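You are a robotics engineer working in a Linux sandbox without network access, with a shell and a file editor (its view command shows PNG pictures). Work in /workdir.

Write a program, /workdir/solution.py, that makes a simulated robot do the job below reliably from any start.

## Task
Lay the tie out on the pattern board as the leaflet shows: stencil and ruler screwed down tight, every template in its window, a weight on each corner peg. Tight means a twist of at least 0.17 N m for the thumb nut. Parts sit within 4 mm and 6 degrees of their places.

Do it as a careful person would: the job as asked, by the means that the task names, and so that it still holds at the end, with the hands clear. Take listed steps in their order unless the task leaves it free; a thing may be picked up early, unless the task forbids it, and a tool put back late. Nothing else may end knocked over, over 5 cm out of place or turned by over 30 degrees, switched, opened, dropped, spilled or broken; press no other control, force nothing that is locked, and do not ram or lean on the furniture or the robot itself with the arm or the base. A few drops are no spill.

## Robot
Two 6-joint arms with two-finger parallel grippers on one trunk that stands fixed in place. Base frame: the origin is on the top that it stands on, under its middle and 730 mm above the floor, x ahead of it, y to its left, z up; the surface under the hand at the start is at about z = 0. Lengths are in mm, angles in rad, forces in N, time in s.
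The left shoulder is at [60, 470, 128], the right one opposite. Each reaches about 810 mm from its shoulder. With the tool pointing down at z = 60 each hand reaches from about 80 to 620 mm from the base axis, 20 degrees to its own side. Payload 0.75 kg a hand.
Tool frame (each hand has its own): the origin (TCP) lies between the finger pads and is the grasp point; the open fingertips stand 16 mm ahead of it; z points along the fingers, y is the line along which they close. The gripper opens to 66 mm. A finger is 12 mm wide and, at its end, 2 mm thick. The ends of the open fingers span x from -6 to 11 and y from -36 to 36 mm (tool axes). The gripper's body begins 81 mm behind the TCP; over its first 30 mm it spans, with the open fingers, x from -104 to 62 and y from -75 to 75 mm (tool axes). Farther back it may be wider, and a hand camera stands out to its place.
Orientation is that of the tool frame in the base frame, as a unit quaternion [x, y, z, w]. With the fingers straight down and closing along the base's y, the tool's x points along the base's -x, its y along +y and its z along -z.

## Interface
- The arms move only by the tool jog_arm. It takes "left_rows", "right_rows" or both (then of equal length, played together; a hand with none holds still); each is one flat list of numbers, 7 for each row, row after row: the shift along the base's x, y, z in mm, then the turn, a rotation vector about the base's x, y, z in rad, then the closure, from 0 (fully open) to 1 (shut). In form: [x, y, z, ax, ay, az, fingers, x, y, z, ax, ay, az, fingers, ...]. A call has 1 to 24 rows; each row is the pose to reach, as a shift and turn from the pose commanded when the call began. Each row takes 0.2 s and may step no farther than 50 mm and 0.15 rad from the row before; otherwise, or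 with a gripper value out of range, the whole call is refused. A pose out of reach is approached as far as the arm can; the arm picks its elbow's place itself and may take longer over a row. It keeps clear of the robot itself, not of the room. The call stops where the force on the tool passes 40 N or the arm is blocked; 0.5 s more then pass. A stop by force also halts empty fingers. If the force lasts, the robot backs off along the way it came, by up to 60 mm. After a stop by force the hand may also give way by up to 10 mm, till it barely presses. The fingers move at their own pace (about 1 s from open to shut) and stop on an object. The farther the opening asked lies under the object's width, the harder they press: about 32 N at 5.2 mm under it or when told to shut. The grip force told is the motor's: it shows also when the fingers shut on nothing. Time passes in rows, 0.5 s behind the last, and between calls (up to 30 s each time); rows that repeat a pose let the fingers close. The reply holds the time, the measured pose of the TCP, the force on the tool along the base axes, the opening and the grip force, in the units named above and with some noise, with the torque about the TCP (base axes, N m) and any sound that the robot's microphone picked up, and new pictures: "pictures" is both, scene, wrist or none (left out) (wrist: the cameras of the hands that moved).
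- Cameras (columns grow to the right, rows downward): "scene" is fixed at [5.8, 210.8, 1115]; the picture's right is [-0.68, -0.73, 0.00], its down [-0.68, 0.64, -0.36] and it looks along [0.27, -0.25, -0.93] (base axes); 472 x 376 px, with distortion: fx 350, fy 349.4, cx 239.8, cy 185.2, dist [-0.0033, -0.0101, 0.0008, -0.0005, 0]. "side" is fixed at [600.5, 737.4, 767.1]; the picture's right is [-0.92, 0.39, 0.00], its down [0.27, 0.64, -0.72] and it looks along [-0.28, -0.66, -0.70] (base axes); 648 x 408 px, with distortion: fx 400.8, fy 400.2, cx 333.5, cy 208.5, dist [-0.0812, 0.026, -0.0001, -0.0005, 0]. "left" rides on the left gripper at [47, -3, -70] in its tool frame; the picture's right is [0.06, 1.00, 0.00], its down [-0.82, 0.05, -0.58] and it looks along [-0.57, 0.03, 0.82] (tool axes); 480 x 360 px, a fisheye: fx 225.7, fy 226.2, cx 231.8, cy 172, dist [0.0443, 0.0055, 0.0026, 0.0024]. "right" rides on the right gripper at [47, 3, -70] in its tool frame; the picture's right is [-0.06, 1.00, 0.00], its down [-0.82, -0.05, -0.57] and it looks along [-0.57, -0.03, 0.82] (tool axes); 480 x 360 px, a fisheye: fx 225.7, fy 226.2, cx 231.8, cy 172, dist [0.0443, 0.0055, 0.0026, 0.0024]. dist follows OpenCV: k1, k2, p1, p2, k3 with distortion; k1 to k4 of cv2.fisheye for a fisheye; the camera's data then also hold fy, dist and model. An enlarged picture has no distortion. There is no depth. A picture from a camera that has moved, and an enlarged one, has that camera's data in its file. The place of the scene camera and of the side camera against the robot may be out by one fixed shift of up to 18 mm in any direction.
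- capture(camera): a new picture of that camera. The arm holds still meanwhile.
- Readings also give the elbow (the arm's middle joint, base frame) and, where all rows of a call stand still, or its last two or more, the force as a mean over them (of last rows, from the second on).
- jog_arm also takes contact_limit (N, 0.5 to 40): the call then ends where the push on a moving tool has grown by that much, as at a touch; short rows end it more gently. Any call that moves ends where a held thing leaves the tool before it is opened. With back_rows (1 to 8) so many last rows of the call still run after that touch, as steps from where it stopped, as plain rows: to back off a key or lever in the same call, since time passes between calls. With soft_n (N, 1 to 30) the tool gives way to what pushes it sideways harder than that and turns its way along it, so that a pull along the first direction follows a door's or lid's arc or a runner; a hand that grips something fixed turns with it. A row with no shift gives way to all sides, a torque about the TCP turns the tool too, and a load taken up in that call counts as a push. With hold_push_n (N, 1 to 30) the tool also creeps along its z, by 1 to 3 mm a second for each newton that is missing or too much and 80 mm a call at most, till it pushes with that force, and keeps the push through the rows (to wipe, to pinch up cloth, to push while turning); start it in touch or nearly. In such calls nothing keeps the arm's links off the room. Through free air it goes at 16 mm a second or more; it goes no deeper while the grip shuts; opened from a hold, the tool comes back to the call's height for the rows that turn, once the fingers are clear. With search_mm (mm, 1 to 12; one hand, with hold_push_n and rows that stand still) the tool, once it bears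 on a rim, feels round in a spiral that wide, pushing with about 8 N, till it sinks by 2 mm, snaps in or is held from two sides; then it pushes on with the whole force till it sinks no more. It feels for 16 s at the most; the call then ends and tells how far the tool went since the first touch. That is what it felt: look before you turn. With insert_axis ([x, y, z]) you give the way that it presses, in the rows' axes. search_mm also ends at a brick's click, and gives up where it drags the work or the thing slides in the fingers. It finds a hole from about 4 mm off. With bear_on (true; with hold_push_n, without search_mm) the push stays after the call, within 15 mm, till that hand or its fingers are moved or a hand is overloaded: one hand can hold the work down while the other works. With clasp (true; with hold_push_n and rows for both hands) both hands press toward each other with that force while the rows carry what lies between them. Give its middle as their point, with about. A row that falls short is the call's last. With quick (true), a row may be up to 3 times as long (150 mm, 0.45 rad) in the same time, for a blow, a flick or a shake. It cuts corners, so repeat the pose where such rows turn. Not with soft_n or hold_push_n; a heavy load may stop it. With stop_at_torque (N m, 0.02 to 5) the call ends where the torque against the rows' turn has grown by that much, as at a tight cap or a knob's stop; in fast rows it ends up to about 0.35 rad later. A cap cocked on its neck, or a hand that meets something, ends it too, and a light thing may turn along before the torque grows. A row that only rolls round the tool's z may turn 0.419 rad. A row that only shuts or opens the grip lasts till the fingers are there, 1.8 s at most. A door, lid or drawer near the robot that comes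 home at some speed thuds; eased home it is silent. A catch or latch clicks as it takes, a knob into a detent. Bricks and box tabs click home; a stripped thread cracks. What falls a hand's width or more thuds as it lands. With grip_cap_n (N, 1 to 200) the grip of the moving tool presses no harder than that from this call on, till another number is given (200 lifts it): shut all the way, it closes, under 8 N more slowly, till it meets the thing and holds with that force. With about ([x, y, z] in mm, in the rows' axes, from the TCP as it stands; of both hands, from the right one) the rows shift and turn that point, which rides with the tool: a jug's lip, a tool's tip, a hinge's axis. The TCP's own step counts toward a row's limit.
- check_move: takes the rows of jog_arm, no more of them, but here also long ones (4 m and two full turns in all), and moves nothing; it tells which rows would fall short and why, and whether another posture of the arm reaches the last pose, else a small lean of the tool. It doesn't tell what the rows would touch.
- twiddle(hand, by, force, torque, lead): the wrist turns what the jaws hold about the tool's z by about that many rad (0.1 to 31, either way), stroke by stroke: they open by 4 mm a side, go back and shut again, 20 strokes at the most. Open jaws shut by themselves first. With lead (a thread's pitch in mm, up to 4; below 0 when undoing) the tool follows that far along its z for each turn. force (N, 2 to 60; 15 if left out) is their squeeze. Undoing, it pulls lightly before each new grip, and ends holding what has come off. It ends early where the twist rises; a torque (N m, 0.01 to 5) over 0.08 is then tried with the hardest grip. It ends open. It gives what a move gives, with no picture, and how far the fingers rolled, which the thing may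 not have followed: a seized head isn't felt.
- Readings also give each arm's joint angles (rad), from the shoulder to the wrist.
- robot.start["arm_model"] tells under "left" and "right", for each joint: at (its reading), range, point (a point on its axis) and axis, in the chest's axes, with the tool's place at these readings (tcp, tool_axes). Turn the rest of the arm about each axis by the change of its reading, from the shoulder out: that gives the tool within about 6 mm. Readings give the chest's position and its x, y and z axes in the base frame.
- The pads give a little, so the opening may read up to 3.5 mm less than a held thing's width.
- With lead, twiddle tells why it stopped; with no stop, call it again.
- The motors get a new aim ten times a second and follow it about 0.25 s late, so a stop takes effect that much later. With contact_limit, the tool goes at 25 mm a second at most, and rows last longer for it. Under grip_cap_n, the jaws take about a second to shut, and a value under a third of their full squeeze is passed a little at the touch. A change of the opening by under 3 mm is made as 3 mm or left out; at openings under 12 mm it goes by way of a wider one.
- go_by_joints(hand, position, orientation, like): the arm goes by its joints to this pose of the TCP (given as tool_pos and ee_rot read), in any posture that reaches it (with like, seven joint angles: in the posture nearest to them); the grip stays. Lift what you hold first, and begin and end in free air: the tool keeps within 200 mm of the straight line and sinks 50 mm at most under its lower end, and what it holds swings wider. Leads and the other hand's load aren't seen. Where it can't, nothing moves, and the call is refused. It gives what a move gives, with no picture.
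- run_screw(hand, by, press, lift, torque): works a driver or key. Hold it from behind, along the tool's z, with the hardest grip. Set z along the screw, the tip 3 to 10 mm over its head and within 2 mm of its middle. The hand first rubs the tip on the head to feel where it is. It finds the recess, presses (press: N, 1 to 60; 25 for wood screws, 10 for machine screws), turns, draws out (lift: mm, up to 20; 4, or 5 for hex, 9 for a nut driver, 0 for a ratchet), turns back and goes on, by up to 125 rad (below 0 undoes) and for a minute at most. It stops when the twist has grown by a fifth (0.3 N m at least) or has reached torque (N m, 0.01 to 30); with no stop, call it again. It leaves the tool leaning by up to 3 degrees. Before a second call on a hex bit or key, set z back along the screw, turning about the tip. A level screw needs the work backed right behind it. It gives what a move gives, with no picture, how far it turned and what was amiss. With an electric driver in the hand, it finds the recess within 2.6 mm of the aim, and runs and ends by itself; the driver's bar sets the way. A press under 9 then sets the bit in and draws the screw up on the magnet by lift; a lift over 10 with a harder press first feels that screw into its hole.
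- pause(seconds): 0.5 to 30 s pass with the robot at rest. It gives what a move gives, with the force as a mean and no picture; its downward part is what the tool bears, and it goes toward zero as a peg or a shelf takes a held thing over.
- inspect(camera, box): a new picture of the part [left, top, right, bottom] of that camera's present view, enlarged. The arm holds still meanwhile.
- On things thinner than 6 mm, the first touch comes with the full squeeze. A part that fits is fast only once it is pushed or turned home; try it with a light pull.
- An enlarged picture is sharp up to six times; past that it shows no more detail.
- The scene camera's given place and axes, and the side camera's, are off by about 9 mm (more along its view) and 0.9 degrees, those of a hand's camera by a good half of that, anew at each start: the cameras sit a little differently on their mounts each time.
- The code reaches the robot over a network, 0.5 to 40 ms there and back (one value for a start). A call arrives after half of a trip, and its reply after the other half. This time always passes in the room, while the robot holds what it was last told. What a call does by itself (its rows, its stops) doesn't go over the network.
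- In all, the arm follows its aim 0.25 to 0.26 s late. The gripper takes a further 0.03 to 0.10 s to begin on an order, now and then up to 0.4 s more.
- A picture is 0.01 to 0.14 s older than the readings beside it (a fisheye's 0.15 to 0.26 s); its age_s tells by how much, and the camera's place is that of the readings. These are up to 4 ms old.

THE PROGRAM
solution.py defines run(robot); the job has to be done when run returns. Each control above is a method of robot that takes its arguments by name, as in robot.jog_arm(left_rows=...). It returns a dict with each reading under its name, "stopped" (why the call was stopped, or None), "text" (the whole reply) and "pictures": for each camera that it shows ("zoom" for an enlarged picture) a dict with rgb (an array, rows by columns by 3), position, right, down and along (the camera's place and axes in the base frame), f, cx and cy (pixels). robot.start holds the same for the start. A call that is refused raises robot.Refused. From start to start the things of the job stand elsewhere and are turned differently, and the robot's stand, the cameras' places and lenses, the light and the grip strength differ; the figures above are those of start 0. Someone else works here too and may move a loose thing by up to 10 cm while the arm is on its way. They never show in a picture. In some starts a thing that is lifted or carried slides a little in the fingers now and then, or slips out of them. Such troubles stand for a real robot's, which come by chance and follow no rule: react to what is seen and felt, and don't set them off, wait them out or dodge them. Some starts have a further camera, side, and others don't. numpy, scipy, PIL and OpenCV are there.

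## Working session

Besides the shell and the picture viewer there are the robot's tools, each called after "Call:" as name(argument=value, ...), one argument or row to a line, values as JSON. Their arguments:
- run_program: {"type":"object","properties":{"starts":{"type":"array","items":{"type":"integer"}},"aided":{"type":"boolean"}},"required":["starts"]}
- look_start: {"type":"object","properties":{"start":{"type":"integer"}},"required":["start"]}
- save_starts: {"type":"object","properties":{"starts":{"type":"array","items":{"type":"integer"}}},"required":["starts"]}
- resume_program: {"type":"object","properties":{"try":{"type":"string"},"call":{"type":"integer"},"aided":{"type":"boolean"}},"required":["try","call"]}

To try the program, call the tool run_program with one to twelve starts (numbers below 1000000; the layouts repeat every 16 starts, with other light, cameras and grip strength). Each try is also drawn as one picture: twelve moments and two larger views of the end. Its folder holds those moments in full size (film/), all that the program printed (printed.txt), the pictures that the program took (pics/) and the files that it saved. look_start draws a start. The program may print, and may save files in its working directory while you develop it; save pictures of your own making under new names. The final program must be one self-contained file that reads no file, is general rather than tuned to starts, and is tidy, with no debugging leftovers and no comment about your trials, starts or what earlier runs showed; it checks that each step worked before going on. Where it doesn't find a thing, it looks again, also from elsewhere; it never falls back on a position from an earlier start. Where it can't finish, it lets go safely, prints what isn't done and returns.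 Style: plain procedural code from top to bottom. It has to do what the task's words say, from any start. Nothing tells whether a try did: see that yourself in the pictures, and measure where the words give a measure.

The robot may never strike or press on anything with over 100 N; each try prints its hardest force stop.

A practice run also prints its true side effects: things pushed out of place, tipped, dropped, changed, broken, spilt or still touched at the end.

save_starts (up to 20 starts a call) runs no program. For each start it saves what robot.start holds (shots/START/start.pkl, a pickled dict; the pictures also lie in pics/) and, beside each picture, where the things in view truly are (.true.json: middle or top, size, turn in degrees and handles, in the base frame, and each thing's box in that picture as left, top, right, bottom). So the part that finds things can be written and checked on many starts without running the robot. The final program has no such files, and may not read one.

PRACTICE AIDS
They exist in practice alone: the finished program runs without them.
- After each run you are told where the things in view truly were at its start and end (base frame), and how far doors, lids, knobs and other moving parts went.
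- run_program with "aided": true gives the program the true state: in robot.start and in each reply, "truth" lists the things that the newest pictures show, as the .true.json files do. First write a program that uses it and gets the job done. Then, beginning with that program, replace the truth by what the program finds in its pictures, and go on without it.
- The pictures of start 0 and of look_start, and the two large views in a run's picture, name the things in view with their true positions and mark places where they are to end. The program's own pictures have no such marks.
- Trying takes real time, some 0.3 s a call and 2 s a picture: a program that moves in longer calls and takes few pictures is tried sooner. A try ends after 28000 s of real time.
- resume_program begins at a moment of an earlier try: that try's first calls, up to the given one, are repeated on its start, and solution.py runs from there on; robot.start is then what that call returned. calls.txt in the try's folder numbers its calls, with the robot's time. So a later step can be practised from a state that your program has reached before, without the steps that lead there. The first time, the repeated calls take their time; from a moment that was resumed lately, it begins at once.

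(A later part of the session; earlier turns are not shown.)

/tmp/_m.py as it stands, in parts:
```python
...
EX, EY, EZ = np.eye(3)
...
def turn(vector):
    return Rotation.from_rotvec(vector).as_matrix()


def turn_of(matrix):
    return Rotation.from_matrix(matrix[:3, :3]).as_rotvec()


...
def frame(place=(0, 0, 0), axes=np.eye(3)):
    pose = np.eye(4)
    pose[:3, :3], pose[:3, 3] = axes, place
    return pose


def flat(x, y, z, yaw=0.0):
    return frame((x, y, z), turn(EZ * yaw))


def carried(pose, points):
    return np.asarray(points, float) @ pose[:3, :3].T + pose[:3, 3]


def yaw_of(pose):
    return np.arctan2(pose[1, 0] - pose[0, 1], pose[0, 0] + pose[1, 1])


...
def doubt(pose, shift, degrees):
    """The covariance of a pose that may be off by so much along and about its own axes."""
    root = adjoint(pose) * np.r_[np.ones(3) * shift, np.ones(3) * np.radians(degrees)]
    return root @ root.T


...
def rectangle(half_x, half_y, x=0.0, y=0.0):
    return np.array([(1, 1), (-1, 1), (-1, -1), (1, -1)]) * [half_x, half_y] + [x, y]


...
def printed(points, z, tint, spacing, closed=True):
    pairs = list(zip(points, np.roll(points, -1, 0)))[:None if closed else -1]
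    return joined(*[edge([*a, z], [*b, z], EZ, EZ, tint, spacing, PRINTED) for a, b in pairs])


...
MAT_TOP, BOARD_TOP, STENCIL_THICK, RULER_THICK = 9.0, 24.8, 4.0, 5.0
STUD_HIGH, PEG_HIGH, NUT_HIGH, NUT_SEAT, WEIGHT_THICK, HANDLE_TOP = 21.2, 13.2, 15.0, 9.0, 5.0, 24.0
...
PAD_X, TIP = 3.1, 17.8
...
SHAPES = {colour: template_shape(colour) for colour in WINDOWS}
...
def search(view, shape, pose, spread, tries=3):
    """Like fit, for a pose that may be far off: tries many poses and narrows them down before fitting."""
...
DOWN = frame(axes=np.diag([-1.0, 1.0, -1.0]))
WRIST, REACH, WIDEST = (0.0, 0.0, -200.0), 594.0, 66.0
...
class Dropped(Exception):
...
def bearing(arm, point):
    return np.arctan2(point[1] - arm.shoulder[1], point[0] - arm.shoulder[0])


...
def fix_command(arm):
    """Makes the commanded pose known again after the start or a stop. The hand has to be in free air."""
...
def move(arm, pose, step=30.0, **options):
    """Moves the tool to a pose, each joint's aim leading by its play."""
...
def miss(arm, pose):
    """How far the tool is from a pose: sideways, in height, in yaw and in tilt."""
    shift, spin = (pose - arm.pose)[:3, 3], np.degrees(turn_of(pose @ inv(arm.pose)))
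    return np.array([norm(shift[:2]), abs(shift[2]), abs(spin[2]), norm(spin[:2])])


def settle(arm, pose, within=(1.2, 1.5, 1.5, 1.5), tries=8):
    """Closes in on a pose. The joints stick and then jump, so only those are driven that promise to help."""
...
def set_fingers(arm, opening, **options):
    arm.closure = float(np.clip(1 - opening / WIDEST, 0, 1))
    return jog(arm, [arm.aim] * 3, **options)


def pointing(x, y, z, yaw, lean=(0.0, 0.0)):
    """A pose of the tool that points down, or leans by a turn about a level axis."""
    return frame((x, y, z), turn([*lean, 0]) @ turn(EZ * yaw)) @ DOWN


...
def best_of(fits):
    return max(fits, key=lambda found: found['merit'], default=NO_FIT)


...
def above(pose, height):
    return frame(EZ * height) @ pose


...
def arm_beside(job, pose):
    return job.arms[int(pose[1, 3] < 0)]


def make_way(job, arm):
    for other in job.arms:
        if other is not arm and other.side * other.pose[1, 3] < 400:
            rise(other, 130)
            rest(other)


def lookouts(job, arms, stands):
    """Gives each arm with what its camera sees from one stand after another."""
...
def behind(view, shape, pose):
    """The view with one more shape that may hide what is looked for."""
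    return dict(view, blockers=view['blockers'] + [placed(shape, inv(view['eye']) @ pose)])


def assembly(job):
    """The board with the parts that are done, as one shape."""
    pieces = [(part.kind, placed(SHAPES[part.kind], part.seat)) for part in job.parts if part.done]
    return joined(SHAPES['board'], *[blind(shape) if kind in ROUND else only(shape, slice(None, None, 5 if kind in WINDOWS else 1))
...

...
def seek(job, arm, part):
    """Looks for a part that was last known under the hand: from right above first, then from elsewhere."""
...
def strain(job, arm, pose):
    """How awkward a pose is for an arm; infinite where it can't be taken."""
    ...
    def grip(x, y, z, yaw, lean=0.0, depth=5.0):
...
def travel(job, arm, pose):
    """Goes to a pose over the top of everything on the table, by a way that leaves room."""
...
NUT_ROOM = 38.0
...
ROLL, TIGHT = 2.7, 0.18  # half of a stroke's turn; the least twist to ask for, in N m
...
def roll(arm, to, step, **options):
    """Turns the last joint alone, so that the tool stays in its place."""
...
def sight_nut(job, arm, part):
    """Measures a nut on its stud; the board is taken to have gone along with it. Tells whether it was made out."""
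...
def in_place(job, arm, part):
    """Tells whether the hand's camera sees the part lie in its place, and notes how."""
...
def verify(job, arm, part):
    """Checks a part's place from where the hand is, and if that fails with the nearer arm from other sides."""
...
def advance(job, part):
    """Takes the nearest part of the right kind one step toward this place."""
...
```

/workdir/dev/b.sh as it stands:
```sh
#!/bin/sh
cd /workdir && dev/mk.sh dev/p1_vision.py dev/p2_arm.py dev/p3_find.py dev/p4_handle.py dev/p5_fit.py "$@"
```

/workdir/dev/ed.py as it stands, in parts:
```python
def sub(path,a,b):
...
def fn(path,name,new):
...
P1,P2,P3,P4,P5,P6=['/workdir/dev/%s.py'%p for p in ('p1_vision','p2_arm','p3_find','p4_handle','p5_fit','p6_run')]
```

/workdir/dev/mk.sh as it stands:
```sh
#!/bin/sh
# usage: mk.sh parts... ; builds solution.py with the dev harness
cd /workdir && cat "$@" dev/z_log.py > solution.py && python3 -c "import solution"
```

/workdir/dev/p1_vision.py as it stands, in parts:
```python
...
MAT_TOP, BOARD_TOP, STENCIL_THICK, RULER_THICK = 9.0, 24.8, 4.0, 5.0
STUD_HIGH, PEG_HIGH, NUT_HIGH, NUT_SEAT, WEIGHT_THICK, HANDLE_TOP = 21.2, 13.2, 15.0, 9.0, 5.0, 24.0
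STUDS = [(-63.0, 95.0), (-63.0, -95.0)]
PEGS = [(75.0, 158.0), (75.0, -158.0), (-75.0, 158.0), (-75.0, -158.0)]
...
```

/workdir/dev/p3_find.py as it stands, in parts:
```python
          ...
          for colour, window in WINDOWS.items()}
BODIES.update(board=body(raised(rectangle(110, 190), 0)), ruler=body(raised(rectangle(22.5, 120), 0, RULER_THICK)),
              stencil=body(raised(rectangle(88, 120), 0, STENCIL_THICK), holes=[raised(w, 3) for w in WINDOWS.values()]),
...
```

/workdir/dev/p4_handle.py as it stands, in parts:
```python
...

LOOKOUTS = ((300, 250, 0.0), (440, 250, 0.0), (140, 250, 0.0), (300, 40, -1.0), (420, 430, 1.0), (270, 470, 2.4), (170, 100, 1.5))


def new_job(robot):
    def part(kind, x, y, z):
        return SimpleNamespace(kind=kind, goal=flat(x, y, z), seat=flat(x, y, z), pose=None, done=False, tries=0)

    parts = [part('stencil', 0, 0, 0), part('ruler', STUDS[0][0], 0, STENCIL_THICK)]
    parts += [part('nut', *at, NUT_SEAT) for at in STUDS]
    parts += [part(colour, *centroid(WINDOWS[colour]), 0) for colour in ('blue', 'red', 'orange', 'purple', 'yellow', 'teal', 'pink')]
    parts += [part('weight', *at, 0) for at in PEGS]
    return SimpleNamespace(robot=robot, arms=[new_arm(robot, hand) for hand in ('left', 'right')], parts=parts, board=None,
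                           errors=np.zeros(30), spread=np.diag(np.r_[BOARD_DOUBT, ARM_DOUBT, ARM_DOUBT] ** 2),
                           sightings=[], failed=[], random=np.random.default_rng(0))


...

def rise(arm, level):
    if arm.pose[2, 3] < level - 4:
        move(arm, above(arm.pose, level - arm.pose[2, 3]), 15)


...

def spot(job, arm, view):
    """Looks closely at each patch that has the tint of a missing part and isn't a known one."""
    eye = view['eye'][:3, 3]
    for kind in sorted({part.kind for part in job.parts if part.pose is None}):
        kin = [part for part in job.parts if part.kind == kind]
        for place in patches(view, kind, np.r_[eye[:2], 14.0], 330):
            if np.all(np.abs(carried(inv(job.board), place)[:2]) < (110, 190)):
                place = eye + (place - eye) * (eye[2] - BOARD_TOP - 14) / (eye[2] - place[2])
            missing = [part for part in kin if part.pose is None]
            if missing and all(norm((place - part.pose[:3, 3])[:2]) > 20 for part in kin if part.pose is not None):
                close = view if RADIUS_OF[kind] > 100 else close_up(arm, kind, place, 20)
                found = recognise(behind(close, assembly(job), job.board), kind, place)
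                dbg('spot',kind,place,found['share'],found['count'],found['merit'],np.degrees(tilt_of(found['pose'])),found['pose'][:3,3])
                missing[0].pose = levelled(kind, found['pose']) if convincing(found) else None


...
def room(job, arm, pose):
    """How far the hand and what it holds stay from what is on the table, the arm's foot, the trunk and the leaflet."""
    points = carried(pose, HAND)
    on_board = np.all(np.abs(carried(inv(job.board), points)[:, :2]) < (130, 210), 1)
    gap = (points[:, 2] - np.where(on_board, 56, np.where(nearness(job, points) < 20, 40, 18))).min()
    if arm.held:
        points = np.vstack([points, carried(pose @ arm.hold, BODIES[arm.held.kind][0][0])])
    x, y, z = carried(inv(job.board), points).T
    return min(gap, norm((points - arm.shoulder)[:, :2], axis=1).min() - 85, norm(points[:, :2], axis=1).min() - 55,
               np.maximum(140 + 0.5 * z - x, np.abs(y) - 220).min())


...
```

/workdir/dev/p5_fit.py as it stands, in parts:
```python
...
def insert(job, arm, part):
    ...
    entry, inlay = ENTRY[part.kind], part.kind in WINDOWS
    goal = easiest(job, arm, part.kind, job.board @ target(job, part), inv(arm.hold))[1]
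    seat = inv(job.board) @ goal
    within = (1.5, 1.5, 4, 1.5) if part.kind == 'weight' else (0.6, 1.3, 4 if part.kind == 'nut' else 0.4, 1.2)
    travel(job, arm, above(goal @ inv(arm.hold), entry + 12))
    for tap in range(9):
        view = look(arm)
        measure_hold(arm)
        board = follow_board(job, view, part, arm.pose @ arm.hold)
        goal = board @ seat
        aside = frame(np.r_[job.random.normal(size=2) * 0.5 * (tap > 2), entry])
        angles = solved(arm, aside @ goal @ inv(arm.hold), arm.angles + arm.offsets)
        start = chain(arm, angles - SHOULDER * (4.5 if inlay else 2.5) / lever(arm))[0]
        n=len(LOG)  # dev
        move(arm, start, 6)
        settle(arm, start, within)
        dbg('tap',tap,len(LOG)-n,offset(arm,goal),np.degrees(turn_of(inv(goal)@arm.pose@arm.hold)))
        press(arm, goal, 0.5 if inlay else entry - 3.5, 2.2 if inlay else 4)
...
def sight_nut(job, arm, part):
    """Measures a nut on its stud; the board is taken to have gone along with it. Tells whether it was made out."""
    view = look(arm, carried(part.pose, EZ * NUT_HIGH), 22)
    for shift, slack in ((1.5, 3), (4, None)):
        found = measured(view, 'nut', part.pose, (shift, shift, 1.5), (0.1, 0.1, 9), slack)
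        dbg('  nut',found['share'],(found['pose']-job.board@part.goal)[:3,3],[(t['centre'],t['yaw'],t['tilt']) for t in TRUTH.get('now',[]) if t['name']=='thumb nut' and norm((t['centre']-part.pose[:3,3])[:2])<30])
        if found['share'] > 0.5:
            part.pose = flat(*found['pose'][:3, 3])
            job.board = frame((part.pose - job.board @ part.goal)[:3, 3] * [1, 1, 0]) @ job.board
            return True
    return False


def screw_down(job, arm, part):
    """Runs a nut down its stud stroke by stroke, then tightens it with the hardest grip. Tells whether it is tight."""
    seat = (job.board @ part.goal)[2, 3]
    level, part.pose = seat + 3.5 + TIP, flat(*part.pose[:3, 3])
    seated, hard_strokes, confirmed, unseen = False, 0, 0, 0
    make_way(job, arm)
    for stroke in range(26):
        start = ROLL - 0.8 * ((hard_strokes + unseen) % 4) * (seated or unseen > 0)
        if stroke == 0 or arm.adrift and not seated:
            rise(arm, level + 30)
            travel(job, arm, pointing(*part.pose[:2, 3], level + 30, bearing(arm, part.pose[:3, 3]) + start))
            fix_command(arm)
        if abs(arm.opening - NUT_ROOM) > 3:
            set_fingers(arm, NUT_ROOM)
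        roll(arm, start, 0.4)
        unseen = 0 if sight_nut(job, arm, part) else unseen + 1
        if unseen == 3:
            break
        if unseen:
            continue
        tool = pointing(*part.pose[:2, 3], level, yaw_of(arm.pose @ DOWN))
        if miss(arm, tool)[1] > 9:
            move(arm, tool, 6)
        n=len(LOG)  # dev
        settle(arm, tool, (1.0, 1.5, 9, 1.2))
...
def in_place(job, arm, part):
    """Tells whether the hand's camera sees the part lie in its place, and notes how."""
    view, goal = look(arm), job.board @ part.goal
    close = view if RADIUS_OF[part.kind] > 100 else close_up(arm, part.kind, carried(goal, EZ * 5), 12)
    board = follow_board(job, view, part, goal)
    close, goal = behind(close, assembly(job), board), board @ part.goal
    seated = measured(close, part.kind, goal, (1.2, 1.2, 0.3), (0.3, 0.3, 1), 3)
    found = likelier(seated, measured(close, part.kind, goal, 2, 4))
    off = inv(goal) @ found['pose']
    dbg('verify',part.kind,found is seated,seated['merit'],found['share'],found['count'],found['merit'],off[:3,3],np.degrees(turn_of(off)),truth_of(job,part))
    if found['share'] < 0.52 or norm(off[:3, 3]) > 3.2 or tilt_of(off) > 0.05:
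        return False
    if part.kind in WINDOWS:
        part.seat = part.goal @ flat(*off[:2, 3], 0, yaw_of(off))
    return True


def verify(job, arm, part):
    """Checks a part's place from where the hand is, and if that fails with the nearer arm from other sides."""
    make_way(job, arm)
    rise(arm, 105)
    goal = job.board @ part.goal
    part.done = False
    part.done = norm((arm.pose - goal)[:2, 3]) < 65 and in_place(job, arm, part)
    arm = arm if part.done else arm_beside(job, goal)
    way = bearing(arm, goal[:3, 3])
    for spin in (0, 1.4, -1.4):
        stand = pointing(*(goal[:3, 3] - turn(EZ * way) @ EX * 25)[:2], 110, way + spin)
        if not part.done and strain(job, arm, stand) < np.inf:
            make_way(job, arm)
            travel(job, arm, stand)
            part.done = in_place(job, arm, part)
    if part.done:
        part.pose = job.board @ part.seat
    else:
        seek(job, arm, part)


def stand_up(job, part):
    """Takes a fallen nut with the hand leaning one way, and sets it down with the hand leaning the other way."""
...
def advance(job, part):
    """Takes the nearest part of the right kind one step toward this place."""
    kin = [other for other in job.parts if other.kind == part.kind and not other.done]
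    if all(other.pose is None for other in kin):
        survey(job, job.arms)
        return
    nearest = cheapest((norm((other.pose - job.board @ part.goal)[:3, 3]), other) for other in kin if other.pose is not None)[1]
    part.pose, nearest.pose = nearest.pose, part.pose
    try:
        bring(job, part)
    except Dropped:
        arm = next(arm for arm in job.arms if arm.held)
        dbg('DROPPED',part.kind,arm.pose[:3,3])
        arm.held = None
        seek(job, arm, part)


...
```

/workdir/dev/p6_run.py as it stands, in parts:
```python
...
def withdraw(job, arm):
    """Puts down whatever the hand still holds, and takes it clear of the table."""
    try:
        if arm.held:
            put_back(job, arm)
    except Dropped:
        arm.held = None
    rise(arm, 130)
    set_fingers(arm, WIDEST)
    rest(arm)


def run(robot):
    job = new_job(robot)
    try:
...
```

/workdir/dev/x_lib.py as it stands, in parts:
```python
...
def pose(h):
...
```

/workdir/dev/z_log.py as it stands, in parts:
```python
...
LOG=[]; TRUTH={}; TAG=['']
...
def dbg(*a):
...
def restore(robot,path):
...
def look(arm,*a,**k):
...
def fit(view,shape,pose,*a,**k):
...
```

```bash
cd /workdir; echo == 27; awk '/^\[4[5-8][0-9]\]/' runs/028_start27/dbg.txt | cut -c1-150; echo == 16; awk '/^\[4[01][0-9]\]/' runs/028_start16/dbg.txt | cut -c1-150; echo == 22; awk '/checkpoint p1 /,/checkpoint p2 /' runs/028_start22/dbg.txt | grep -v press| cut -c1-150; echo; grep -A75 "INSTALL red left" runs/028_start22/dbg.txt | cut -c1-120; grep -h "sound\|heard\|REFUSED" runs/028_*/dbg.txt | head
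```

```text
== 27
[450] stroke False [-0.84 -1.29 -1.36] 0.87 -2.69 23.8 11.8 0.08  
[453]   nut 0.96 [-0.71 -0.46  3.11] []
[454]   shut 1 23.9 [ 1.05  0.69 -1.05] 0.26
[455] stroke False [-0.05  1.08 -1.26] 0.39 -2.69 23.9 11.9 0.07  
[458]   nut 0.95 [-0.2 -0.3  2. ] []
[459]   shut 1 23.9 [ 0.36  0.68 -1.06] 0.51
[460] stroke False [-0.04  0.97 -1.46] 0.51 -2.68 23.9 12.7 0.04  
[463]   nut 0.98 [-0.02  0.05  1.14] []
[464]   shut 1 24.2 [ 1.07  0.84 -0.75] 0.31
[466] stroke False [-0.74  1.51 -1.26] 0.52 -2.7 24.0 12.6 0.05  
[469]   nut 0.96 [-0.83 -0.27  0.5 ] []
[471]   shut 2 24.3 [-0.38  0.28 -0.76] 0.95
[472] stroke False [ 1.43 -7.83 -0.85] 2.9 0.83 21.7 12.4 -0.05 stopped in row 14 (right hand): the torque grew by 
[475]   nut 0.14 [-2.84 -0.85  0.26] []
[475]   nut 0.99 [-7.04 -2.54  0.6 ] []
[478]   shut 3 23.6 [-1.49 -1.17  0.8 ] 0.97
[479] stroke True [-1.22  0.12  1.19] 0.77 2.3 23.6 26.6 0.22  
[482]   nut 0.98 [0.71 0.21 0.58] []
[487]   shut 5 23.8 [0.26 0.05 1.42] 0.14
[488] stroke True [-0.34  0.13  1.8 ] 0.36 1.73 23.4 26.0 -0.19 stopped in row 8 (right hand): the torque grew by  
== 16
[401]   shut 2 23.9 [-0.91  0.31  0.46] 1.01
[402] stroke False [-0.42 -0.01  0.35] 1.16 -2.69 23.9 12.1 0.08  
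[405]   nut 1.0 [0.8  0.29 1.71] []
[409]   shut 4 23.9 [-0.87  0.22 -0.23] 0.35
[410] stroke False [-1.76  0.61 -0.71] 0.45 -2.69 23.9 12.0 0.11  
[413]   nut 1.0 [-1.27 -0.11  1.07] []
[414]   shut 1 24.2 [-0.09  0.9  -0.13] 0.33
[415] stroke False [ 1.61 -6.97 -0.12] 1.86 0.89 21.6 11.6 -0.07 stopped in row 13 (right hand): the torque grew by 
[418]   nut 0.2 [ 0.46 -0.74  0.93] []
[418]   nut 0.92 [-4.78 -1.92  1.31] []
== 22
checkpoint p1 168
[168] INSTALL ruler right 0.0 False 45 0.0
[174] locate ruler 0.91 318 0.73 [231.43 -17.1   17.09] [-1.76 -6.08  7.45] 0.26
[176] at grip [0.92 0.58 0.08 0.17]
[177] closed 44.1 [0.66 2.42 0.12 0.16]
  [178] STOPPED stopped in row 5 (right hand): the held thing left the tool; the commanded pose is now the measured one
[178] DROPPED ruler [230.84 -15.38  54.53]
[181] spot ruler [230.97  17.71  14.  ] 0.95 379 0.87 0.06 [230.57  -9.74  17.2 ]
[181] INSTALL ruler right 0.0 False 45 0.0
[184] locate ruler 0.94 344 0.81 [230.17 -11.03  17.27] [-0.4  -1.29  0.07] 0.2
[186] at grip [1.41 0.21 0.17 0.16]
[187] closed 44.1 [0.68 2.81 0.14 0.16]
[194] hold 0.91 317 0.62 [-0.18  0.23  0.24] [-0.48 -0.1  -0.09]
[194] sighted 0.84 261 [-1.27 -1.   -0.6 ] [0.01 0.28 0.11]
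[199] tap 0 5 [ 0.21  0.14 19.47] [0.32 0.09 0.04]
[205] hold 0.91 320 0.61 [-0.43  0.22  0.27] [-0.5  -0.06 -0.08]
[205] sighted 0.79 239 [ 0.68 -0.21 -0.49] [ 0.1   0.39 -0.08]
[208] tap 1 3 [-0.08  0.55 19.91] [ 0.2  -0.32 -0.04]
[212] down 5.28 [-1.57 -1.61  7.12]
[213] down -2 [-1.35 -1.27  3.96]
[218] sighted 0.77 412 [-0.11 -0.4  -0.16] [ 0.06  0.22 -0.05]
[218] verify ruler True 0.78 0.95 345 0.78 [-0.6  -0.33 -0.  ] [0.01 0.02 0.  ] 
checkpoint p2 218

[543] INSTALL red left 0.27 False 10 0.0
[552] locate red 0.66 117 0.35 [140.79  -0.38  -0.21] [ 1.    0.65 -0.69] 0.41
[555] at grip [0.8  0.22 0.01 0.5 ]
[556] closed 8.7 [0.72 0.18 0.12 0.4 ]
[562] hold 0.98 110 0.41 [ 0.26 -0.04  0.33] [-0.78 -1.99 -0.08]
[562] sighted 0.69 266 [ 1.24  0.76 -0.55] [ 0.35  0.26 -0.18]
[564] tap 0 2 [ 0.96 -0.78 10.95] [-0.32 -0.6   0.3 ]
[565]     press [ 1.4  -0.05  8.98] [-1.9, 4.7, 2.2]
[566]     press [1.78 0.36 8.82] [-2.2, 2.8, 4.7]
[569] hold 0.98 102 0.39 [ 0.17 -0.04  0.5 ] [-0.77 -1.77 -0.02]
[569] sighted 0.67 236 [-0.22  0.08 -0.51] [-0.03  0.12 -0.05]
[572] tap 1 3 [ 0.25  0.16 10.04] [ 0.05 -0.11 -0.07]
[573]     press [ 0.69 -0.41  9.13] [-1.2, 0.8, 1.5]
[574]     press [ 0.99 -0.51  8.92] [-3.2, 3.9, 4.3]
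[577] hold 0.98 104 0.4 [ 0.22 -0.03  0.45] [-0.78 -1.94 -0.13]
[577] sighted 0.64 230 [ 0.23  0.32 -0.42] [ 0.01  0.11 -0.07]
[580] tap 2 3 [ 0.63 -0.01 11.31] [-0.08 -0.5   0.01]
[581]     press [-0.28  0.51  9.03] [-1.9, 2.3, 1.9]
[582]     press [0.17 0.55 9.06] [-4.0, 4.3, 2.8]
[583]     press [ 1.37 -0.28  9.23] [-0.6, -0.3, 4.5]
[586] hold 0.98 106 0.4 [ 0.24 -0.03  0.42] [-0.75 -2.   -0.12]
[586] sighted 0.65 234 [ 0.61 -0.45 -0.5 ] [-0.07  0.09  0.11]
[595] tap 3 9 [0.1  0.25 9.43] [ 0.18 -0.32  0.  ]
[596]     press [ 1.   -0.49  8.91] [1.6, -1.3, 5.9]
[599] hold 0.97 120 0.42 [ 0.18 -0.02  0.52] [-0.8  -1.8  -0.19]
[599] sighted 0.68 244 [-0.44  0.69 -0.64] [0.02 0.15 0.  ]
[600] tap 4 1 [ 0.28 -0.71  9.31] [-0.19 -0.29  0.16]
[601]     press [ 0.25 -0.81  9.02] [-0.4, 1.8, 3.8]
[602]     press [ 0.43 -0.98  8.9 ] [-1.3, 2.0, 6.0]
[605] hold 0.98 104 0.39 [ 0.16 -0.03  0.54] [-0.77 -1.77 -0.08]
[605] sighted 0.68 242 [-0.15 -0.27 -0.52] [ 0.04  0.14 -0.06]
[609] tap 5 4 [-0.47 -0.26 10.94] [-0.47 -0.25 -0.13]
[610]     press [-0.17 -0.32  9.16] [-2.6, 2.3, 1.3]
[611]     press [-0.08 -0.68  8.94] [-2.5, 3.5, 2.9]
[612]     press [ 0.1  -0.93  8.92] [-2.7, 2.7, 5.8]
[615] hold 0.98 114 0.42 [ 0.23 -0.03  0.42] [-0.76 -2.01 -0.12]
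[615] sighted 0.64 235 [-0.24  0.07 -0.32] [0.05 0.14 0.1 ]
[621] tap 6 6 [ 1.12 -0.25 10.71] [-0.15 -0.37 -0.03]
[622]     press [ 2.03 -1.04  9.2 ] [0.0, 0.8, 1.0]
[625] hold 0.98 105 0.4 [ 0.2  -0.02  0.48] [-0.84 -1.91 -0.14]
[625] sighted 0.68 244 [ 0.33 -0.03 -0.53] [ 0.13  0.12 -0.07]
[627] tap 7 2 [ 0.54 -1.2  10.47] [-0.83 -0.6   0.24]
[628]     press [-0.44 -0.76  7.98] [-1.5, 2.0, -0.5]
[629]     press [-0.19 -1.33  6.97] [0.0, 0.3, 1.7]
[630]     press [-0.83 -0.83  3.59] [-1.7, 1.5, 1.6]
[631]     press [-0.37 -0.89  2.11] [-3.0, 3.7, 3.5]
[632]     press [-0.37 -0.85  2.14] [-3.7, 4.2, 5.2]
[638] sighted 0.72 395 [-0.2  -0.23 -0.3 ] [0.12 0.09 0.07]
[638] verify red True 0.36 0.99 119 0.36 [0.41 0.7  0.51] [ 0.31 -0.37  0.14] 
[640] sighted 0.73 408 [ 0.   -0.15 -0.58] [0.17 0.09 0.01]
[640] verify blue True 0.31 0.8 90 0.31 [0.25 1.31 0.81] [-0.1  -0.19 -0.31] 
checkpoint p6 640
[640] INSTALL orange right 0.02 False 10 0.0
[645] locate orange 1.0 178 0.47 [ 467.08 -417.76    8.29] [ 0.87 -2.17 -1.07] 0.52
[648] at grip [0.81 0.77 0.06 0.5 ]
[649] closed 8.7 [0.56 0.77 0.06 0.5 ]
[655] hold 0.99 153 0.47 [-0.16  0.35  5.35] [-0.08 -0.71  0.46]
[655] sighted 0.77 370 [ 0.01 -0.98 -2.66] [-0.01  0.37  0.04]
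[658] tap 0 3 [ 0.27  0.79 10.2 ] [ 0.46 -0.29  0.24]
[659]     press [0.66 0.59 8.09] [-2.8, -1.9, 0.7]
[660]     press [-0.6   0.04  5.01] [-0.8, -0.1, 0.6]
[661]     press [ 0.06 -0.2   2.52] [-0.8, -1.2, 1.2]
[662]     press [ 0.   -0.27  2.3 ] [-3.1, -3.2, 4.8]
[665] hold 0.99 156 0.44 [-0.12  0.36  5.37] [-0.21 -0.86  0.49]
[665] sighted 0.76 312 [-0.39  0.72 -1.31] [ 0.15  0.22 -0.03]
[667] tap 1 2 [ 0.32  0.88 10.88] [ 0.55 -0.06 -0.12]
[668]     press [0.88 1.68 9.37] [-0.7, -0.6, 0.1]
[669]     press [1.4  0.5  5.97] [-1.0, -1.3, 0.5]
[670]     press [-0.22 -0.42  1.06] [-3.8, -2.9, -0.6]
[671]     press [0.67 1.01 1.09] [0.4, 2.0, 4.2]
[672] shoved [0.74 0.62 1.12]
[678] sighted 0.74 482 [-0.38 -0.67 -0.08] [0.19 0.19 0.2 ]
[678] verify orange True 0.44 1.0 207 0.44 [1.1  0.64 0.79] [-0.3  -0.42 -0.1 ] 
checkpoint p7 678
[678] INSTALL purple right 0.44 False 10 0.0
[681] locate purple 0.99 190 0.46 [ 316.95 -256.62    9.82] [ 0.33  1.13 -0.38] 0.46
```

```bash
cd /workdir; grep "verify purple\|INSTALL purple\|spot purple\|locate purple\|shoved" runs/028_start23/dbg.txt | cut -c1-150; awk '/^\[9(8[0-9]|9[0-9])\]/' runs/028_start23/dbg.txt | grep -v press | cut -c1-150; python3 - <<'E'
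import re,glob,numpy as np
sh=[]
for p in glob.glob('/workdir/runs/028_*/dbg.txt')+glob.glob('/workdir/runs/025_*/printed.txt'):
    cur=''
    for l in open(p):
        if 'INSTALL' in l: cur=l.split()[2]
        m=re.match(r'\[(\d+)\] sighted (\S+) (\d+)',l)
        if m: sh.append((float(m[2]),int(m[3]),cur,p.split('/')[3],m[1]))
print(len(sh),sorted(sh)[:14]); print(sorted(sh,key=lambda r:r[1])[:6])
for p in sorted(glob.glob('/workdir/runs/028_*/dbg.txt')):
    for l in open(p):
        m=re.match(r'\[(\d+)\] verify (\w+) (\w+) (\S+) (\S+) (\d+) (\S+) \[([^\]]*)\] \[([^\]]*)\]',l)
        if m:
            off=np.array(m[8].split(),float); rot=np.array(m[9].split(),float)
            if not(float(m[5])>=0.52 and np.linalg.norm(off)<=3.2 and np.hypot(*rot[:2])<=2.86): print(p.split('/')[3],l.strip()[:150])
E
```

```text
[112] spot purple [ 307.96 -238.02   14.  ] 1.0 141 0.47 0.16 [ 307.83 -237.73    8.83]
[504] shoved [ 0.75 -0.05  0.62]
[602] shoved [0.25 0.03 0.99]
[608] INSTALL purple right 0.88 False 14 11.46
[611] locate purple 0.99 192 0.42 [ 307.7  -236.51    8.79] [-0.13  1.22 -0.04] 0.67
[634] shoved [-0.18 -0.1   1.56]
[640] verify purple True 0.37 0.77 140 0.37 [-0.47 -0.59  0.71] [-0.02 -0.13  0.12] 
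[677] verify purple True 0.36 0.88 91 0.36 [-0.54 -0.93  0.82] [ 0.23 -0.24  0.47] 
[943] spot purple [415.41   4.45  38.8 ] 0.68 134 0.32 0.64 [417.42   1.2   27.79]
[966] INSTALL purple right 0.99 False 14 11.46
[969] locate purple 0.65 147 0.41 [417.53  -0.4   27.04] [ 0.11 -1.6  -0.75] 0.58
[987] shoved [-0.04 -0.2   0.8 ]
[993] verify purple True 0.47 0.98 141 0.47 [-0.37 -0.41  0.16] [ 0.07 -0.35 -0.23] 
[1008] spot purple [415.51   4.73  38.8 ] 0.79 138 0.36 0.14 [418.38  -0.92  25.1 ]
[1031] INSTALL purple right 0.95 False 14 11.46
[1034] locate purple 0.68 150 0.39 [417.19   0.53  25.37] [-1.19  1.46  0.26] 0.37
[1054] shoved [-0.57 -0.68  0.76]
[1060] verify purple True 0.41 0.94 162 0.41 [-0.71 -1.01  1.24] [ 0.01 -0.24  0.1 ] 
[981] tap 0 2 [-0.06  0.49 11.51] [ 0.53  0.41 -0.1 ]
[987] shoved [-0.04 -0.2   0.8 ]
[993] sighted 0.83 500 [ 0.34 -0.14  1.19] [ 0.07  0.1  -0.06]
[993] verify purple True 0.47 0.98 141 0.47 [-0.37 -0.41  0.16] [ 0.07 -0.35 -0.23] 
[995] sighted 0.82 516 [ 0.07  0.04 -0.33] [-0.    0.05 -0.03]
[995] verify orange True 0.41 0.99 98 0.41 [-0.17 -0.73  1.11] [-0.13 -0.29  0.14] 
[997] sighted 0.82 493 [-0.05  0.23 -0.56] [ 0.01  0.12 -0.04]
[997] verify yellow True 0.35 0.94 104 0.35 [-0.06 -0.23  0.56] [ 0.3  -0.29 -0.04] 
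1327 [(0.37, 232, 'nut', '028_start21', '296'), (0.52, 145, 'stencil', '025_start8', '186'), (0.53, 218, 'teal', '025_start1', '739'), (0.58, 173, 'stencil', '028_start20', '159'), (0.58, 198, 'stencil', '025_start4', '164'), (0.58, 262, 'weight', '025_start7', '939'), (0.59, 157, 'weight', '025_start4', '1918'), (0.6, 242, 'weight', '025_start8', '972'), (0.6, 348, 'weight', '025_start2', '1005'), (0.61, 185, 'stencil', '025_start11', '153'), (0.61, 217, 'red', '028_start16', '527'), (0.61, 235, 'purple', '025_start10', '596'), (0.61, 327, 'teal', '025_start1', '753'), (0.62, 199, 'red', '025_start11', '509')]
[(0.82, 42, 'stencil', '025_start2', '135'), (0.75, 43, 'stencil', '028_start16', '142'), (0.92, 45, 'stencil', '025_start1', '142'), (0.94, 47, 'stencil', '025_start6', '142'), (0.85, 50, 'stencil', '028_start22', '151'), (0.93, 50, 'stencil', '025_start3', '140')]
```

```bash
cd /workdir/dev; python3 - <<'E'
from ed import *
# board following
fn(P4,'follow_board','')
sub(P4,"def spot(job, arm, view):",'''def move_board(job, pose):
    job.board = flat(*pose[:2, 3], BOARD_TOP, yaw_of(pose))
    for part in job.parts:
        if part.done:
            part.pose = job.board @ part.seat


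def follow_board(job, view, near):
    """The board lies loose, so it is sighted anew wherever the hand works on it. Gives its pose as seen, or None."""
    shape, back = assembly(job), inv(view['eye'])
    pivot = back @ frame(near[:3, 3])
    best = fit(view, shape, back @ job.board, doubt(pivot, (2, 2, 0.8), (0.25, 0.25, 0.7)))
    for shift, degrees, below in ((6, 2.5, 0.7), (25, 6, 0.5)):
        if best['share'] < below:
            found = search(view, shape, back @ job.board, doubt(pivot, (shift, shift, 0.8), (0.25, 0.25, degrees)))
            best = found if found['count'] > 1.1 * best['count'] else best
    board = view['eye'] @ best['pose']
    dbg('sighted',best['share'],best['count'],(board@inv(job.board)@near-near)[:3,3],np.degrees(turn_of(inv(job.board)@board)))
    job.board_lost = best['share'] < 0.42
    if job.board_lost:
        return None
    if best['count'] < 40:
        return job.board
    move_board(job, board)
    return board


def regain_board(job):
    """Looks all round the board's last place for it."""
    shape, views = assembly(job), lookouts(job, job.arms, BOARD_LOOKOUTS)
    while job.board_lost and (outlook := next(views, None)):
        view = outlook[1]
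        poses = [inv(view['eye']) @ frame((x, y, 0)) @ job.board for x, y in product((0, -65, 65), repeat=2)]
        best = best_of(search(view, shape, pose, doubt(pose, (25, 25, 0.8), (0.25, 0.25, 9))) for pose in poses)
        dbg('regain',best['share'],best['count'],best['merit'],(view['eye']@best['pose'])[:3,3],np.degrees(yaw_of(view['eye']@best['pose'])))
        if best['share'] > 0.55 and best['count'] > 100:
            move_board(job, view['eye'] @ best['pose'])
            job.board_lost = False


def spot(job, arm, view):''')
sub(P4,"""(170, 100, 1.5))
""","""(170, 100, 1.5))
BOARD_LOOKOUTS = ((290, 60, -1.0), (330, 150, 0.0), (250, 20, -2.4))
""")
sub(P4,"parts=parts, board=None,\n","parts=parts, board=None, board_lost=False,\n")
sub(P4,"""            set_fingers(arm, WIDEST)
            spot(job, arm, look(arm))
""","""            set_fingers(arm, WIDEST)
            view = look(arm)
            if on_board(job, arm.pose[:3, 3]):
                follow_board(job, view, arm.pose)
            spot(job, arm, view)
""")
sub(P4,"if np.all(np.abs(carried(inv(job.board), place)[:2]) < (110, 190)):","if on_board(job, place):")
sub(P4,"""    on_board = np.all(np.abs(carried(inv(job.board), points)[:, :2]) < (130, 210), 1)
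    gap = (points[:, 2] - np.where(on_board, 56,""","""    gap = (points[:, 2] - np.where(on_board(job, points, 20), 56,""")
sub(P4,"def rise(arm, level):",'''def on_board(job, points, margin=0.0):
    return np.all(np.abs(carried(inv(job.board), points)[..., :2]) - margin < BOARD_HALF, -1)


def rise(arm, level):''')
sub(P1,"STUDS = [","BOARD_HALF = (110.0, 190.0)\nSTUDS = [")
sub(P1,"rectangle(110, 190)","rectangle(*BOARD_HALF)")
sub(P3,"rectangle(110, 190)","rectangle(*BOARD_HALF)")
sub(P5,"""        board = follow_board(job, view, part, arm.pose @ arm.hold)
""","""        board = follow_board(job, behind(view, SHAPES[part.kind], arm.pose @ arm.hold), goal)
        if board is None:
            return False
""")
sub(P5,"""    board = follow_board(job, view, part, goal)
""","""    board = follow_board(job, behind(view, SHAPES[part.kind], goal), goal)
    if board is None:
        return False
""")
sub(P5,"job.board = frame((part.pose - job.board @ part.goal)[:3, 3] * [1, 1, 0]) @ job.board","move_board(job, frame((part.pose - job.board @ part.goal)[:3, 3]) @ job.board)")
sub(P5,'''    """Takes the nearest part of the right kind one step toward this place."""
''','''    """Takes the nearest part of the right kind one step toward this place."""
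    regain_board(job)
    if job.board_lost:
        return
''')
fn(P5,'screw_down','''def grip_nut(arm, part, level, force):
    """Centres the tool on a nut on its stud and shuts the fingers. Gives the tool's pose there."""
    tool = pointing(*part.pose[:2, 3], level, yaw_of(arm.pose @ DOWN))
    if miss(arm, tool)[0] > 4:
        rise(arm, level + 25)
        move(arm, above(tool, 25))
    if miss(arm, tool)[1] > 9:
        move(arm, tool, 6)
    n=len(LOG)  # dev
    settle(arm, tool, (1.0, 1.5, 9, 1.2))
    set_fingers(arm, 0, grip_cap_n=force)
    dbg('  shut',len(LOG)-n,arm.opening,(arm.pose-tool)[:3,3],miss(arm,tool)[3])
    return tool


def screw_down(job, arm, part):
    """Runs a nut down its stud stroke by stroke, then tightens it with the hardest grip. Tells whether it is tight."""
    seat = (job.board @ part.goal)[2, 3]
    level, part.pose = seat + 3.5 + TIP, flat(*part.pose[:3, 3])
    astray, seated, hard_strokes, confirmed, unseen = True, False, 0, 0, 0
    make_way(job, arm)
    for _ in range(28):
        start = ROLL - 0.8 * ((hard_strokes + unseen) % 4) * (seated or unseen > 0)
        if abs(arm.opening - NUT_ROOM) > 3:
            set_fingers(arm, NUT_ROOM)
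        if confirmed == 2 or unseen == 3:
            break
        if astray or arm.adrift and not seated:
            rise(arm, level + 30)
            travel(job, arm, pointing(*part.pose[:2, 3], level + 30, bearing(arm, part.pose[:3, 3]) + start))
            fix_command(arm)
        roll(arm, start, 0.4)
        unseen = 0 if sight_nut(job, arm, part) else unseen + 1
        tool = None if unseen else grip_nut(arm, part, level, 200 if seated else 21)
        astray = unseen > 0 or abs(arm.opening - NUT_WIDTH) > 2.5
        if astray:
            continue
        if seated:
            reply = roll(arm, arm.aim[5] - 0.4, 0.03, stop_at_torque=max(TIGHT, 0.24 - 0.012 * hard_strokes))
        else:
            reply = roll(arm, -ROLL, 0.4 if part.pose[2, 3] > seat + 1.7 else 0.14, stop_at_torque=0.1)
        dbg('stroke',seated,(arm.pose-tool)[:3,3],miss(arm,tool)[3],arm.angles[5],arm.opening,reply[arm.hand+'_grasp_force'],reply[arm.hand+'_wrist_torque'][2],(reply['stopped'] or '')[:50],reply.get('sound') or '')
        twisted, astray = 'torque' in (reply['stopped'] or ''), miss(arm, tool)[0] > 3.5
        hard_strokes, confirmed = hard_strokes + seated, confirmed + (seated and twisted)
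        seated = twisted or seated and (confirmed > 0 or reply[arm.hand + '_wrist_torque'][2] > 0.08)
    set_fingers(arm, NUT_ROOM)
    rise(arm, level + 25)
    if unseen:
        seek(job, arm, part)
    return confirmed == 2
''')
sub(P5,"""        if abs(arm.opening - NUT_ROOM) > 3:
            set_fingers(arm, NUT_ROOM)
        if confirmed == 2 or unseen == 3:
            break
""","""        if confirmed == 2 or unseen == 3:
            break
        set_fingers(arm, NUT_ROOM)
""")
sub(P1,"STUD_HIGH, PEG_HIGH,","NUT_WIDTH = 24.7\nSTUD_HIGH, PEG_HIGH,")
s=open(P4).read(); open(P4,'w').write(s.replace("24.7)","NUT_WIDTH)"))
fn(P5,'verify','''def verify(job, arm, part):
    """Checks a part's place from where the hand is, and if that fails with the nearer arm from other sides."""
    make_way(job, arm)
    rise(arm, 105)
    goal = job.board @ part.goal
    part.done = False
    part.done = norm((arm.pose - goal)[:2, 3]) < 65 and in_place(job, arm, part)
    arm = arm if part.done else arm_beside(job, goal)
    way = bearing(arm, goal[:3, 3])
    stands = [pointing(*(goal[:3, 3] - turn(EZ * way) @ EX * back)[:2], 110, way + spin)
              for back in (25, 50, 75) for spin in (0, 1.4, -1.4)]
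    for stand in [stand for stand in stands if strain(job, arm, stand) < np.inf][:3]:
        if not part.done:
            make_way(job, arm)
            travel(job, arm, stand)
            set_fingers(arm, WIDEST)
            part.done = in_place(job, arm, part)
    if part.done:
        part.pose = job.board @ part.seat
    else:
        seek(job, arm, part)
''')
E
cd ..; dev/b.sh dev/p6_run.py; grep -n "24\.7\|follow_board" dev/p[1-6]*.py | cut -c1-140; grep "checkpoint" runs/028_start21/dbg.txt runs/028_start23/dbg.txt | tr '\n' ' '
```

```text
dev/p1_vision.py:236:NUT_WIDTH = 24.7
dev/p4_handle.py:108:def follow_board(job, view, near):
dev/p4_handle.py:174:                follow_board(job, view, arm.pose)
dev/p5_fit.py:65:        board = follow_board(job, behind(view, SHAPES[part.kind], arm.pose @ arm.hold), goal)
dev/p5_fit.py:164:    board = follow_board(job, behind(view, SHAPES[part.kind], goal), goal)
runs/028_start21/dbg.txt:checkpoint p0 128 runs/028_start21/dbg.txt:checkpoint p1 156 runs/028_start21/dbg.txt:checkpoint p2 182 runs/028_start21/dbg.txt:checkpoint p3 400 runs/028_start21/dbg.txt:checkpoint p4 534 runs/028_start21/dbg.txt:checkpoint p5 584 runs/028_start21/dbg.txt:checkpoint p6 655 runs/028_start21/dbg.txt:checkpoint p7 707 runs/028_start21/dbg.txt:checkpoint p8 735 runs/028_start21/dbg.txt:checkpoint p9 786 runs/028_start21/dbg.txt:checkpoint p10 836 runs/028_start21/dbg.txt:checkpoint p11 887 runs/028_start21/dbg.txt:checkpoint p12 911 runs/028_start21/dbg.txt:checkpoint p13 937 runs/028_start21/dbg.txt:checkpoint p14 984 runs/028_start23/dbg.txt:checkpoint p0 126 runs/028_start23/dbg.txt:checkpoint p1 158 runs/028_start23/dbg.txt:checkpoint p2 182 runs/028_start23/dbg.txt:checkpoint p3 281 runs/028_start23/dbg.txt:checkpoint p4 455 runs/028_start23/dbg.txt:checkpoint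 p5 510 runs/028_start23/dbg.txt:checkpoint p6 572 runs/028_start23/dbg.txt:checkpoint p7 608 runs/028_start23/dbg.txt:checkpoint p8 642 runs/028_start23/dbg.txt:checkpoint p9 677 runs/028_start23/dbg.txt:checkpoint p10 746 runs/028_start23/dbg.txt:checkpoint p11 805 runs/028_start23/dbg.txt:checkpoint p12 828 runs/028_start23/dbg.txt:checkpoint p13 856 runs/028_start23/dbg.txt:checkpoint p14 904 
```

```bash
cd /workdir/dev; python3 - <<'E'
from ed import *
fn(P5,'verify','''def check_stands(job, arm, goal):
    """Up to three poses from which an arm can look at a place on the board."""
    way = bearing(arm, goal[:3, 3])
    stands = [pointing(*(goal[:3, 3] - turn(EZ * way) @ EX * back)[:2], 110, way + spin)
              for back in (25, 50, 75) for spin in (0, 1.4, -1.4)]
    return [stand for stand in stands if strain(job, arm, stand) < np.inf][:3]


def verify(job, arm, part):
    """Checks a part's place from where the hand is, and if that fails with the nearer arm from other sides."""
    make_way(job, arm)
    rise(arm, 105)
    part.done = False
    part.done = norm((arm.pose - job.board @ part.goal)[:2, 3]) < 65 and in_place(job, arm, part)
    regain_board(job)
    arm = arm if part.done else arm_beside(job, job.board @ part.goal)
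    for stand in check_stands(job, arm, job.board @ part.goal):
        if not part.done:
            make_way(job, arm)
            travel(job, arm, stand)
            set_fingers(arm, WIDEST)
            part.done = in_place(job, arm, part)
    if part.done:
        part.pose = job.board @ part.seat
    else:
        seek(job, arm, part)
''')
E
cat > e17.py <<'E'

def run(robot):
    job=restore(robot,'028_start23/cp_p7'); job.board_lost=False
    true=job.board; dbg('true board',true[:3,3],np.degrees(yaw_of(true)))
    move_board(job,true@flat(-45,70,0,0.14))
    for k in range(5):
        if not job.parts[7].done: advance(job,job.parts[7])
    dbg('board',job.board[:3,3],job.parts[7].done)
    move_board(job,true@flat(30,-50,0,-0.1))
    verify(job,job.arms[0],job.parts[4]); dbg('board',job.board[:3,3],job.parts[4].done)
    verify(job,job.arms[0],job.parts[7]); dbg('board',job.board[:3,3],job.parts[7].done)
E
cd ..; dev/b.sh dev/e17.py
```

```text
(no output)
```

Call:
resume_program(
  try="028_start23",
  call=608,
)

```text
start 23: the program ran to its end; ended at 1022 s after 105 calls; force stops 1, the hardest at 46 N; side effects: tj lower is still touched; picture: runs/029_start23/film.png
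truly, at the start (base frame, mm): pattern board middle [395.0, 40.0, 28.0], turned -90.0 degrees; tie stencil middle [385.0, 412.0, 21.0], turned 14.0 degrees; guide ruler middle [230.0, 40.0, 20.0], turned -90.0 degrees; knot template middle [391.0, -286.0, 21.0], turned -70.0 degrees; upper blade template middle [469.0, -212.0, 21.0], turned -105.0 degrees; middle blade template middle [327.0, -411.0, 18.0], turned 121.0 degrees; lower blade template middle [311.0, -233.0, 21.0], turned -153.0 degrees; tip template middle [442.0, -369.0, 21.0], turned -85.0 degrees; collar template middle [489.0, -276.0, 21.0], turned 95.0 degrees; collar template middle [391.0, -215.0, 21.0], turned -75.0 degrees; pattern weight middle [228.0, 225.0, 20.0], turned -90.0 degrees; pattern weight middle [228.0, -145.0, 20.0], turned -90.0 degrees; pattern weight middle [228.0, -235.0, 20.0], turned -90.0 degrees; pattern weight middle [228.0, -325.0, 20.0], turned -90.0 degrees; thumb nut middle [120.0, 219.0, 8.0], turned 52.0 degrees; thumb nut middle [170.0, 353.0, 12.0], turned 85.0 degrees
truly, at the end (base frame, mm): pattern board middle [436.0, -160.0, 27.0], turned -89.0 degrees; tie stencil middle [437.0, -159.0, 36.0], turned -89.0 degrees; guide ruler middle [374.0, -162.0, 31.0], turned -89.0 degrees; knot template middle [458.0, -77.0, 36.0], turned -89.0 degrees; upper blade template middle [460.0, -119.0, 36.0], turned -89.0 degrees; middle blade template middle [327.0, -414.0, 17.0], turned 118.0 degrees; lower blade template middle [569.0, -132.0, 157.0], turned -124.0 degrees; tip template middle [459.0, -229.0, 36.0], turned -95.0 degrees; collar template middle [480.0, -365.0, 21.0], turned 68.0 degrees; collar template middle [383.0, -371.0, 21.0], turned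 -79.0 degrees; pattern weight middle [228.0, 224.0, 20.0], turned -90.0 degrees; pattern weight middle [228.0, -146.0, 20.0], turned -90.0 degrees; pattern weight middle [228.0, -236.0, 20.0], turned -90.0 degrees; pattern weight middle [228.0, -326.0, 20.0], turned -90.0 degrees; thumb nut middle [372.0, -66.0, 41.0], turned 66.0 degrees; thumb nut middle [375.0, -256.0, 41.0], turned -118.0 degrees
```

```bash
cd /workdir; grep -v press runs/029_start23/dbg.txt | cut -c1-170
```

```text
restored left 1.97
restored right 0.4
[0] true board [394.47  36.88  24.8 ] -0.59
[0] INSTALL purple right 2.76 False 14 21.77
[3] locate purple 1.0 177 0.42 [ 307.96 -236.52    8.85] [0.13 1.21 0.02] 0.72
[5] at grip [0.55 0.77 0.36 0.23]
[6] closed 13.0 [1.39 0.65 0.63 0.29]
[12] hold 0.62 99 0.36 [1.11 0.37 3.73] [ 0.45 -0.61 -0.12]
[12] sighted 0.54 214 [ 39.64 -37.49  -0.88] [ 0.1  -0.   -8.26]
[22] tap 0 10 [-1.64  3.22 10.7 ] [-0.08 -1.39 -0.24]
[26] hold 0.69 109 0.35 [0.94 0.46 3.73] [-0.17 -1.73 -0.06]
[26] sighted 0.5 228 [ 26.86 -12.39  -0.26] [-0.03  0.12 -2.28]
[36] tap 1 10 [-1.85 -0.52 11.04] [-0.61 -0.92  0.17]
[40] hold 0.67 109 0.37 [0.59 0.42 4.46] [-1.14 -2.88  0.25]
[40] sighted 0.54 248 [ 26.59 -15.49  -0.64] [-0.    0.24  1.74]
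  [41] STOPPED stopped in row 5 (right hand): the arm was blocked; the commanded pose is now the measured one
[50] tap 2 10 [-29.77  15.44   7.03] [0.6  0.66 2.64]
[54] hold 0.55 79 0.32 [0.4  0.22 4.55] [ 0.33 -3.32  0.07]
[54] sighted 0.48 220 [ 0.04 -1.19 -1.37] [-0.13  0.64  0.32]
  [55] STOPPED stopped in row 7 (right hand): the arm was blocked; the commanded pose is now the measured one
[64] tap 3 10 [-28.36   4.28   7.52] [ 1.59 -0.1   1.2 ]
[68] hold 0.56 85 0.32 [0.12 0.13 4.44] [ 1.52 -5.2  -0.63]
[68] sighted 0.49 222 [  0.97 -18.13  -1.48] [-0.12  0.65  0.46]
  [72] STOPPED stopped in row 2 (right hand): the arm was blocked; the commanded pose is now the measured one
[78] tap 4 10 [-29.5   -5.68   7.73] [1.23 0.37 0.11]
[82] hold 0.48 72 0.27 [-0.46 -0.32  3.96] [ 0.56 -8.82 -0.35]
[82] sighted 0.47 219 [ -1.39 -23.44  -1.47] [-0.03  0.6  -0.09]
[92] tap 5 10 [-29.2  -22.66   6.03] [-2.87  1.78 -0.9 ]
[96] hold 0.12 33 0.07 [-0.15  0.18 -0.79] [-0.12 -1.23  0.63]
[96] sighted 0.25 134 [ -2.5  -13.8   -1.41] [ 0.27  0.47 -0.68]
  [98] STOPPED stopped (right hand): the force on the tool passed its limit at 46 N (the readings are from after the stop); the commanded pose is now the measured on
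  [99] STOPPED stopped in row 6 (right hand): the arm was blocked (hand on something outside); the commanded pose is now the measured one
  [101] right hand out of reach, approached as far as the arm can: row 4 (row 4: the arm is stretched; short by 11.0 mm and 0.052 rad)
  [102] right hand out of reach, approached as far as the arm can: row 1 (row 1: the arm is stretched; short by 21.0 mm and 0.07 rad)
[103] hold 0.05 17 0.06 [0.79 0.1  0.62] [ 0.08 -2.7  -0.09]
  [104] right hand out of reach, approached as far as the arm can: row 1 (row 1: the arm is stretched; short by 22.0 mm and 0.07 rad)
REFUSED jog_arm row 1 steps farther than a row can; nothing moved
Traceback (most recent call last):
  File "solution.py", line 1742, in run
    try: _run(Proxy(robot))
         ~~~~^^^^^^^^^^^^^^
  File "solution.py", line 1688, in run
    if not job.parts[7].done: advance(job,job.parts[7])
                              ~~~~~~~^^^^^^^^^^^^^^^^^^
  File "solution.py", line 1668, in advance
    bring(job, part)
    ~~~~~^^^^^^^^^^^
  File "solution.py", line 1648, in bring
    put_back(job, arm)
    ~~~~~~~~^^^^^^^^^^
  File "solution.py", line 1614, in put_back
    set_down(job, arm, pose)
    ~~~~~~~~^^^^^^^^^^^^^^^^
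  File "solution.py", line 1384, in set_down
    settle(arm, above(tool, 6), (2, 2, 3, 2), 2)
    ~~~~~~^^^^^^^^^^^^^^^^^^^^^^^^^^^^^^^^^^^^^^
  File "solution.py", line 742, in settle
    jog(arm, [back] * int(np.any(back != start)) + [start + steps + way * play(arm)] * 2)
    ~~~^^^^^^^^^^^^^^^^^^^^^^^^^^^^^^^^^^^^^^^^^^^^^^^^^^^^^^^^^^^^^^^^^^^^^^^^^^^^^^^^^^
  File "solution.py", line 675, in jog
    reply = note(arm, arm.robot.jog_arm(**{arm.hand + '_rows': [float(value) for value in rows]}, **options))
                      ~~~~~~~~~~~~~~~~~^^^^^^^^^^^^^^^^^^^^^^^^^^^^^^^^^^^^^^^^^^^^^^^^^^^^^^^^^^^^^^^^^^^^^
  File "solution.py", line 1710, in f
    try: r=getattr(s._r,name)(**kw)
           ~~~~~~~~~~~~~~~~~~^^^^^^
Refused: row 1 steps farther than a row can; nothing moved
```

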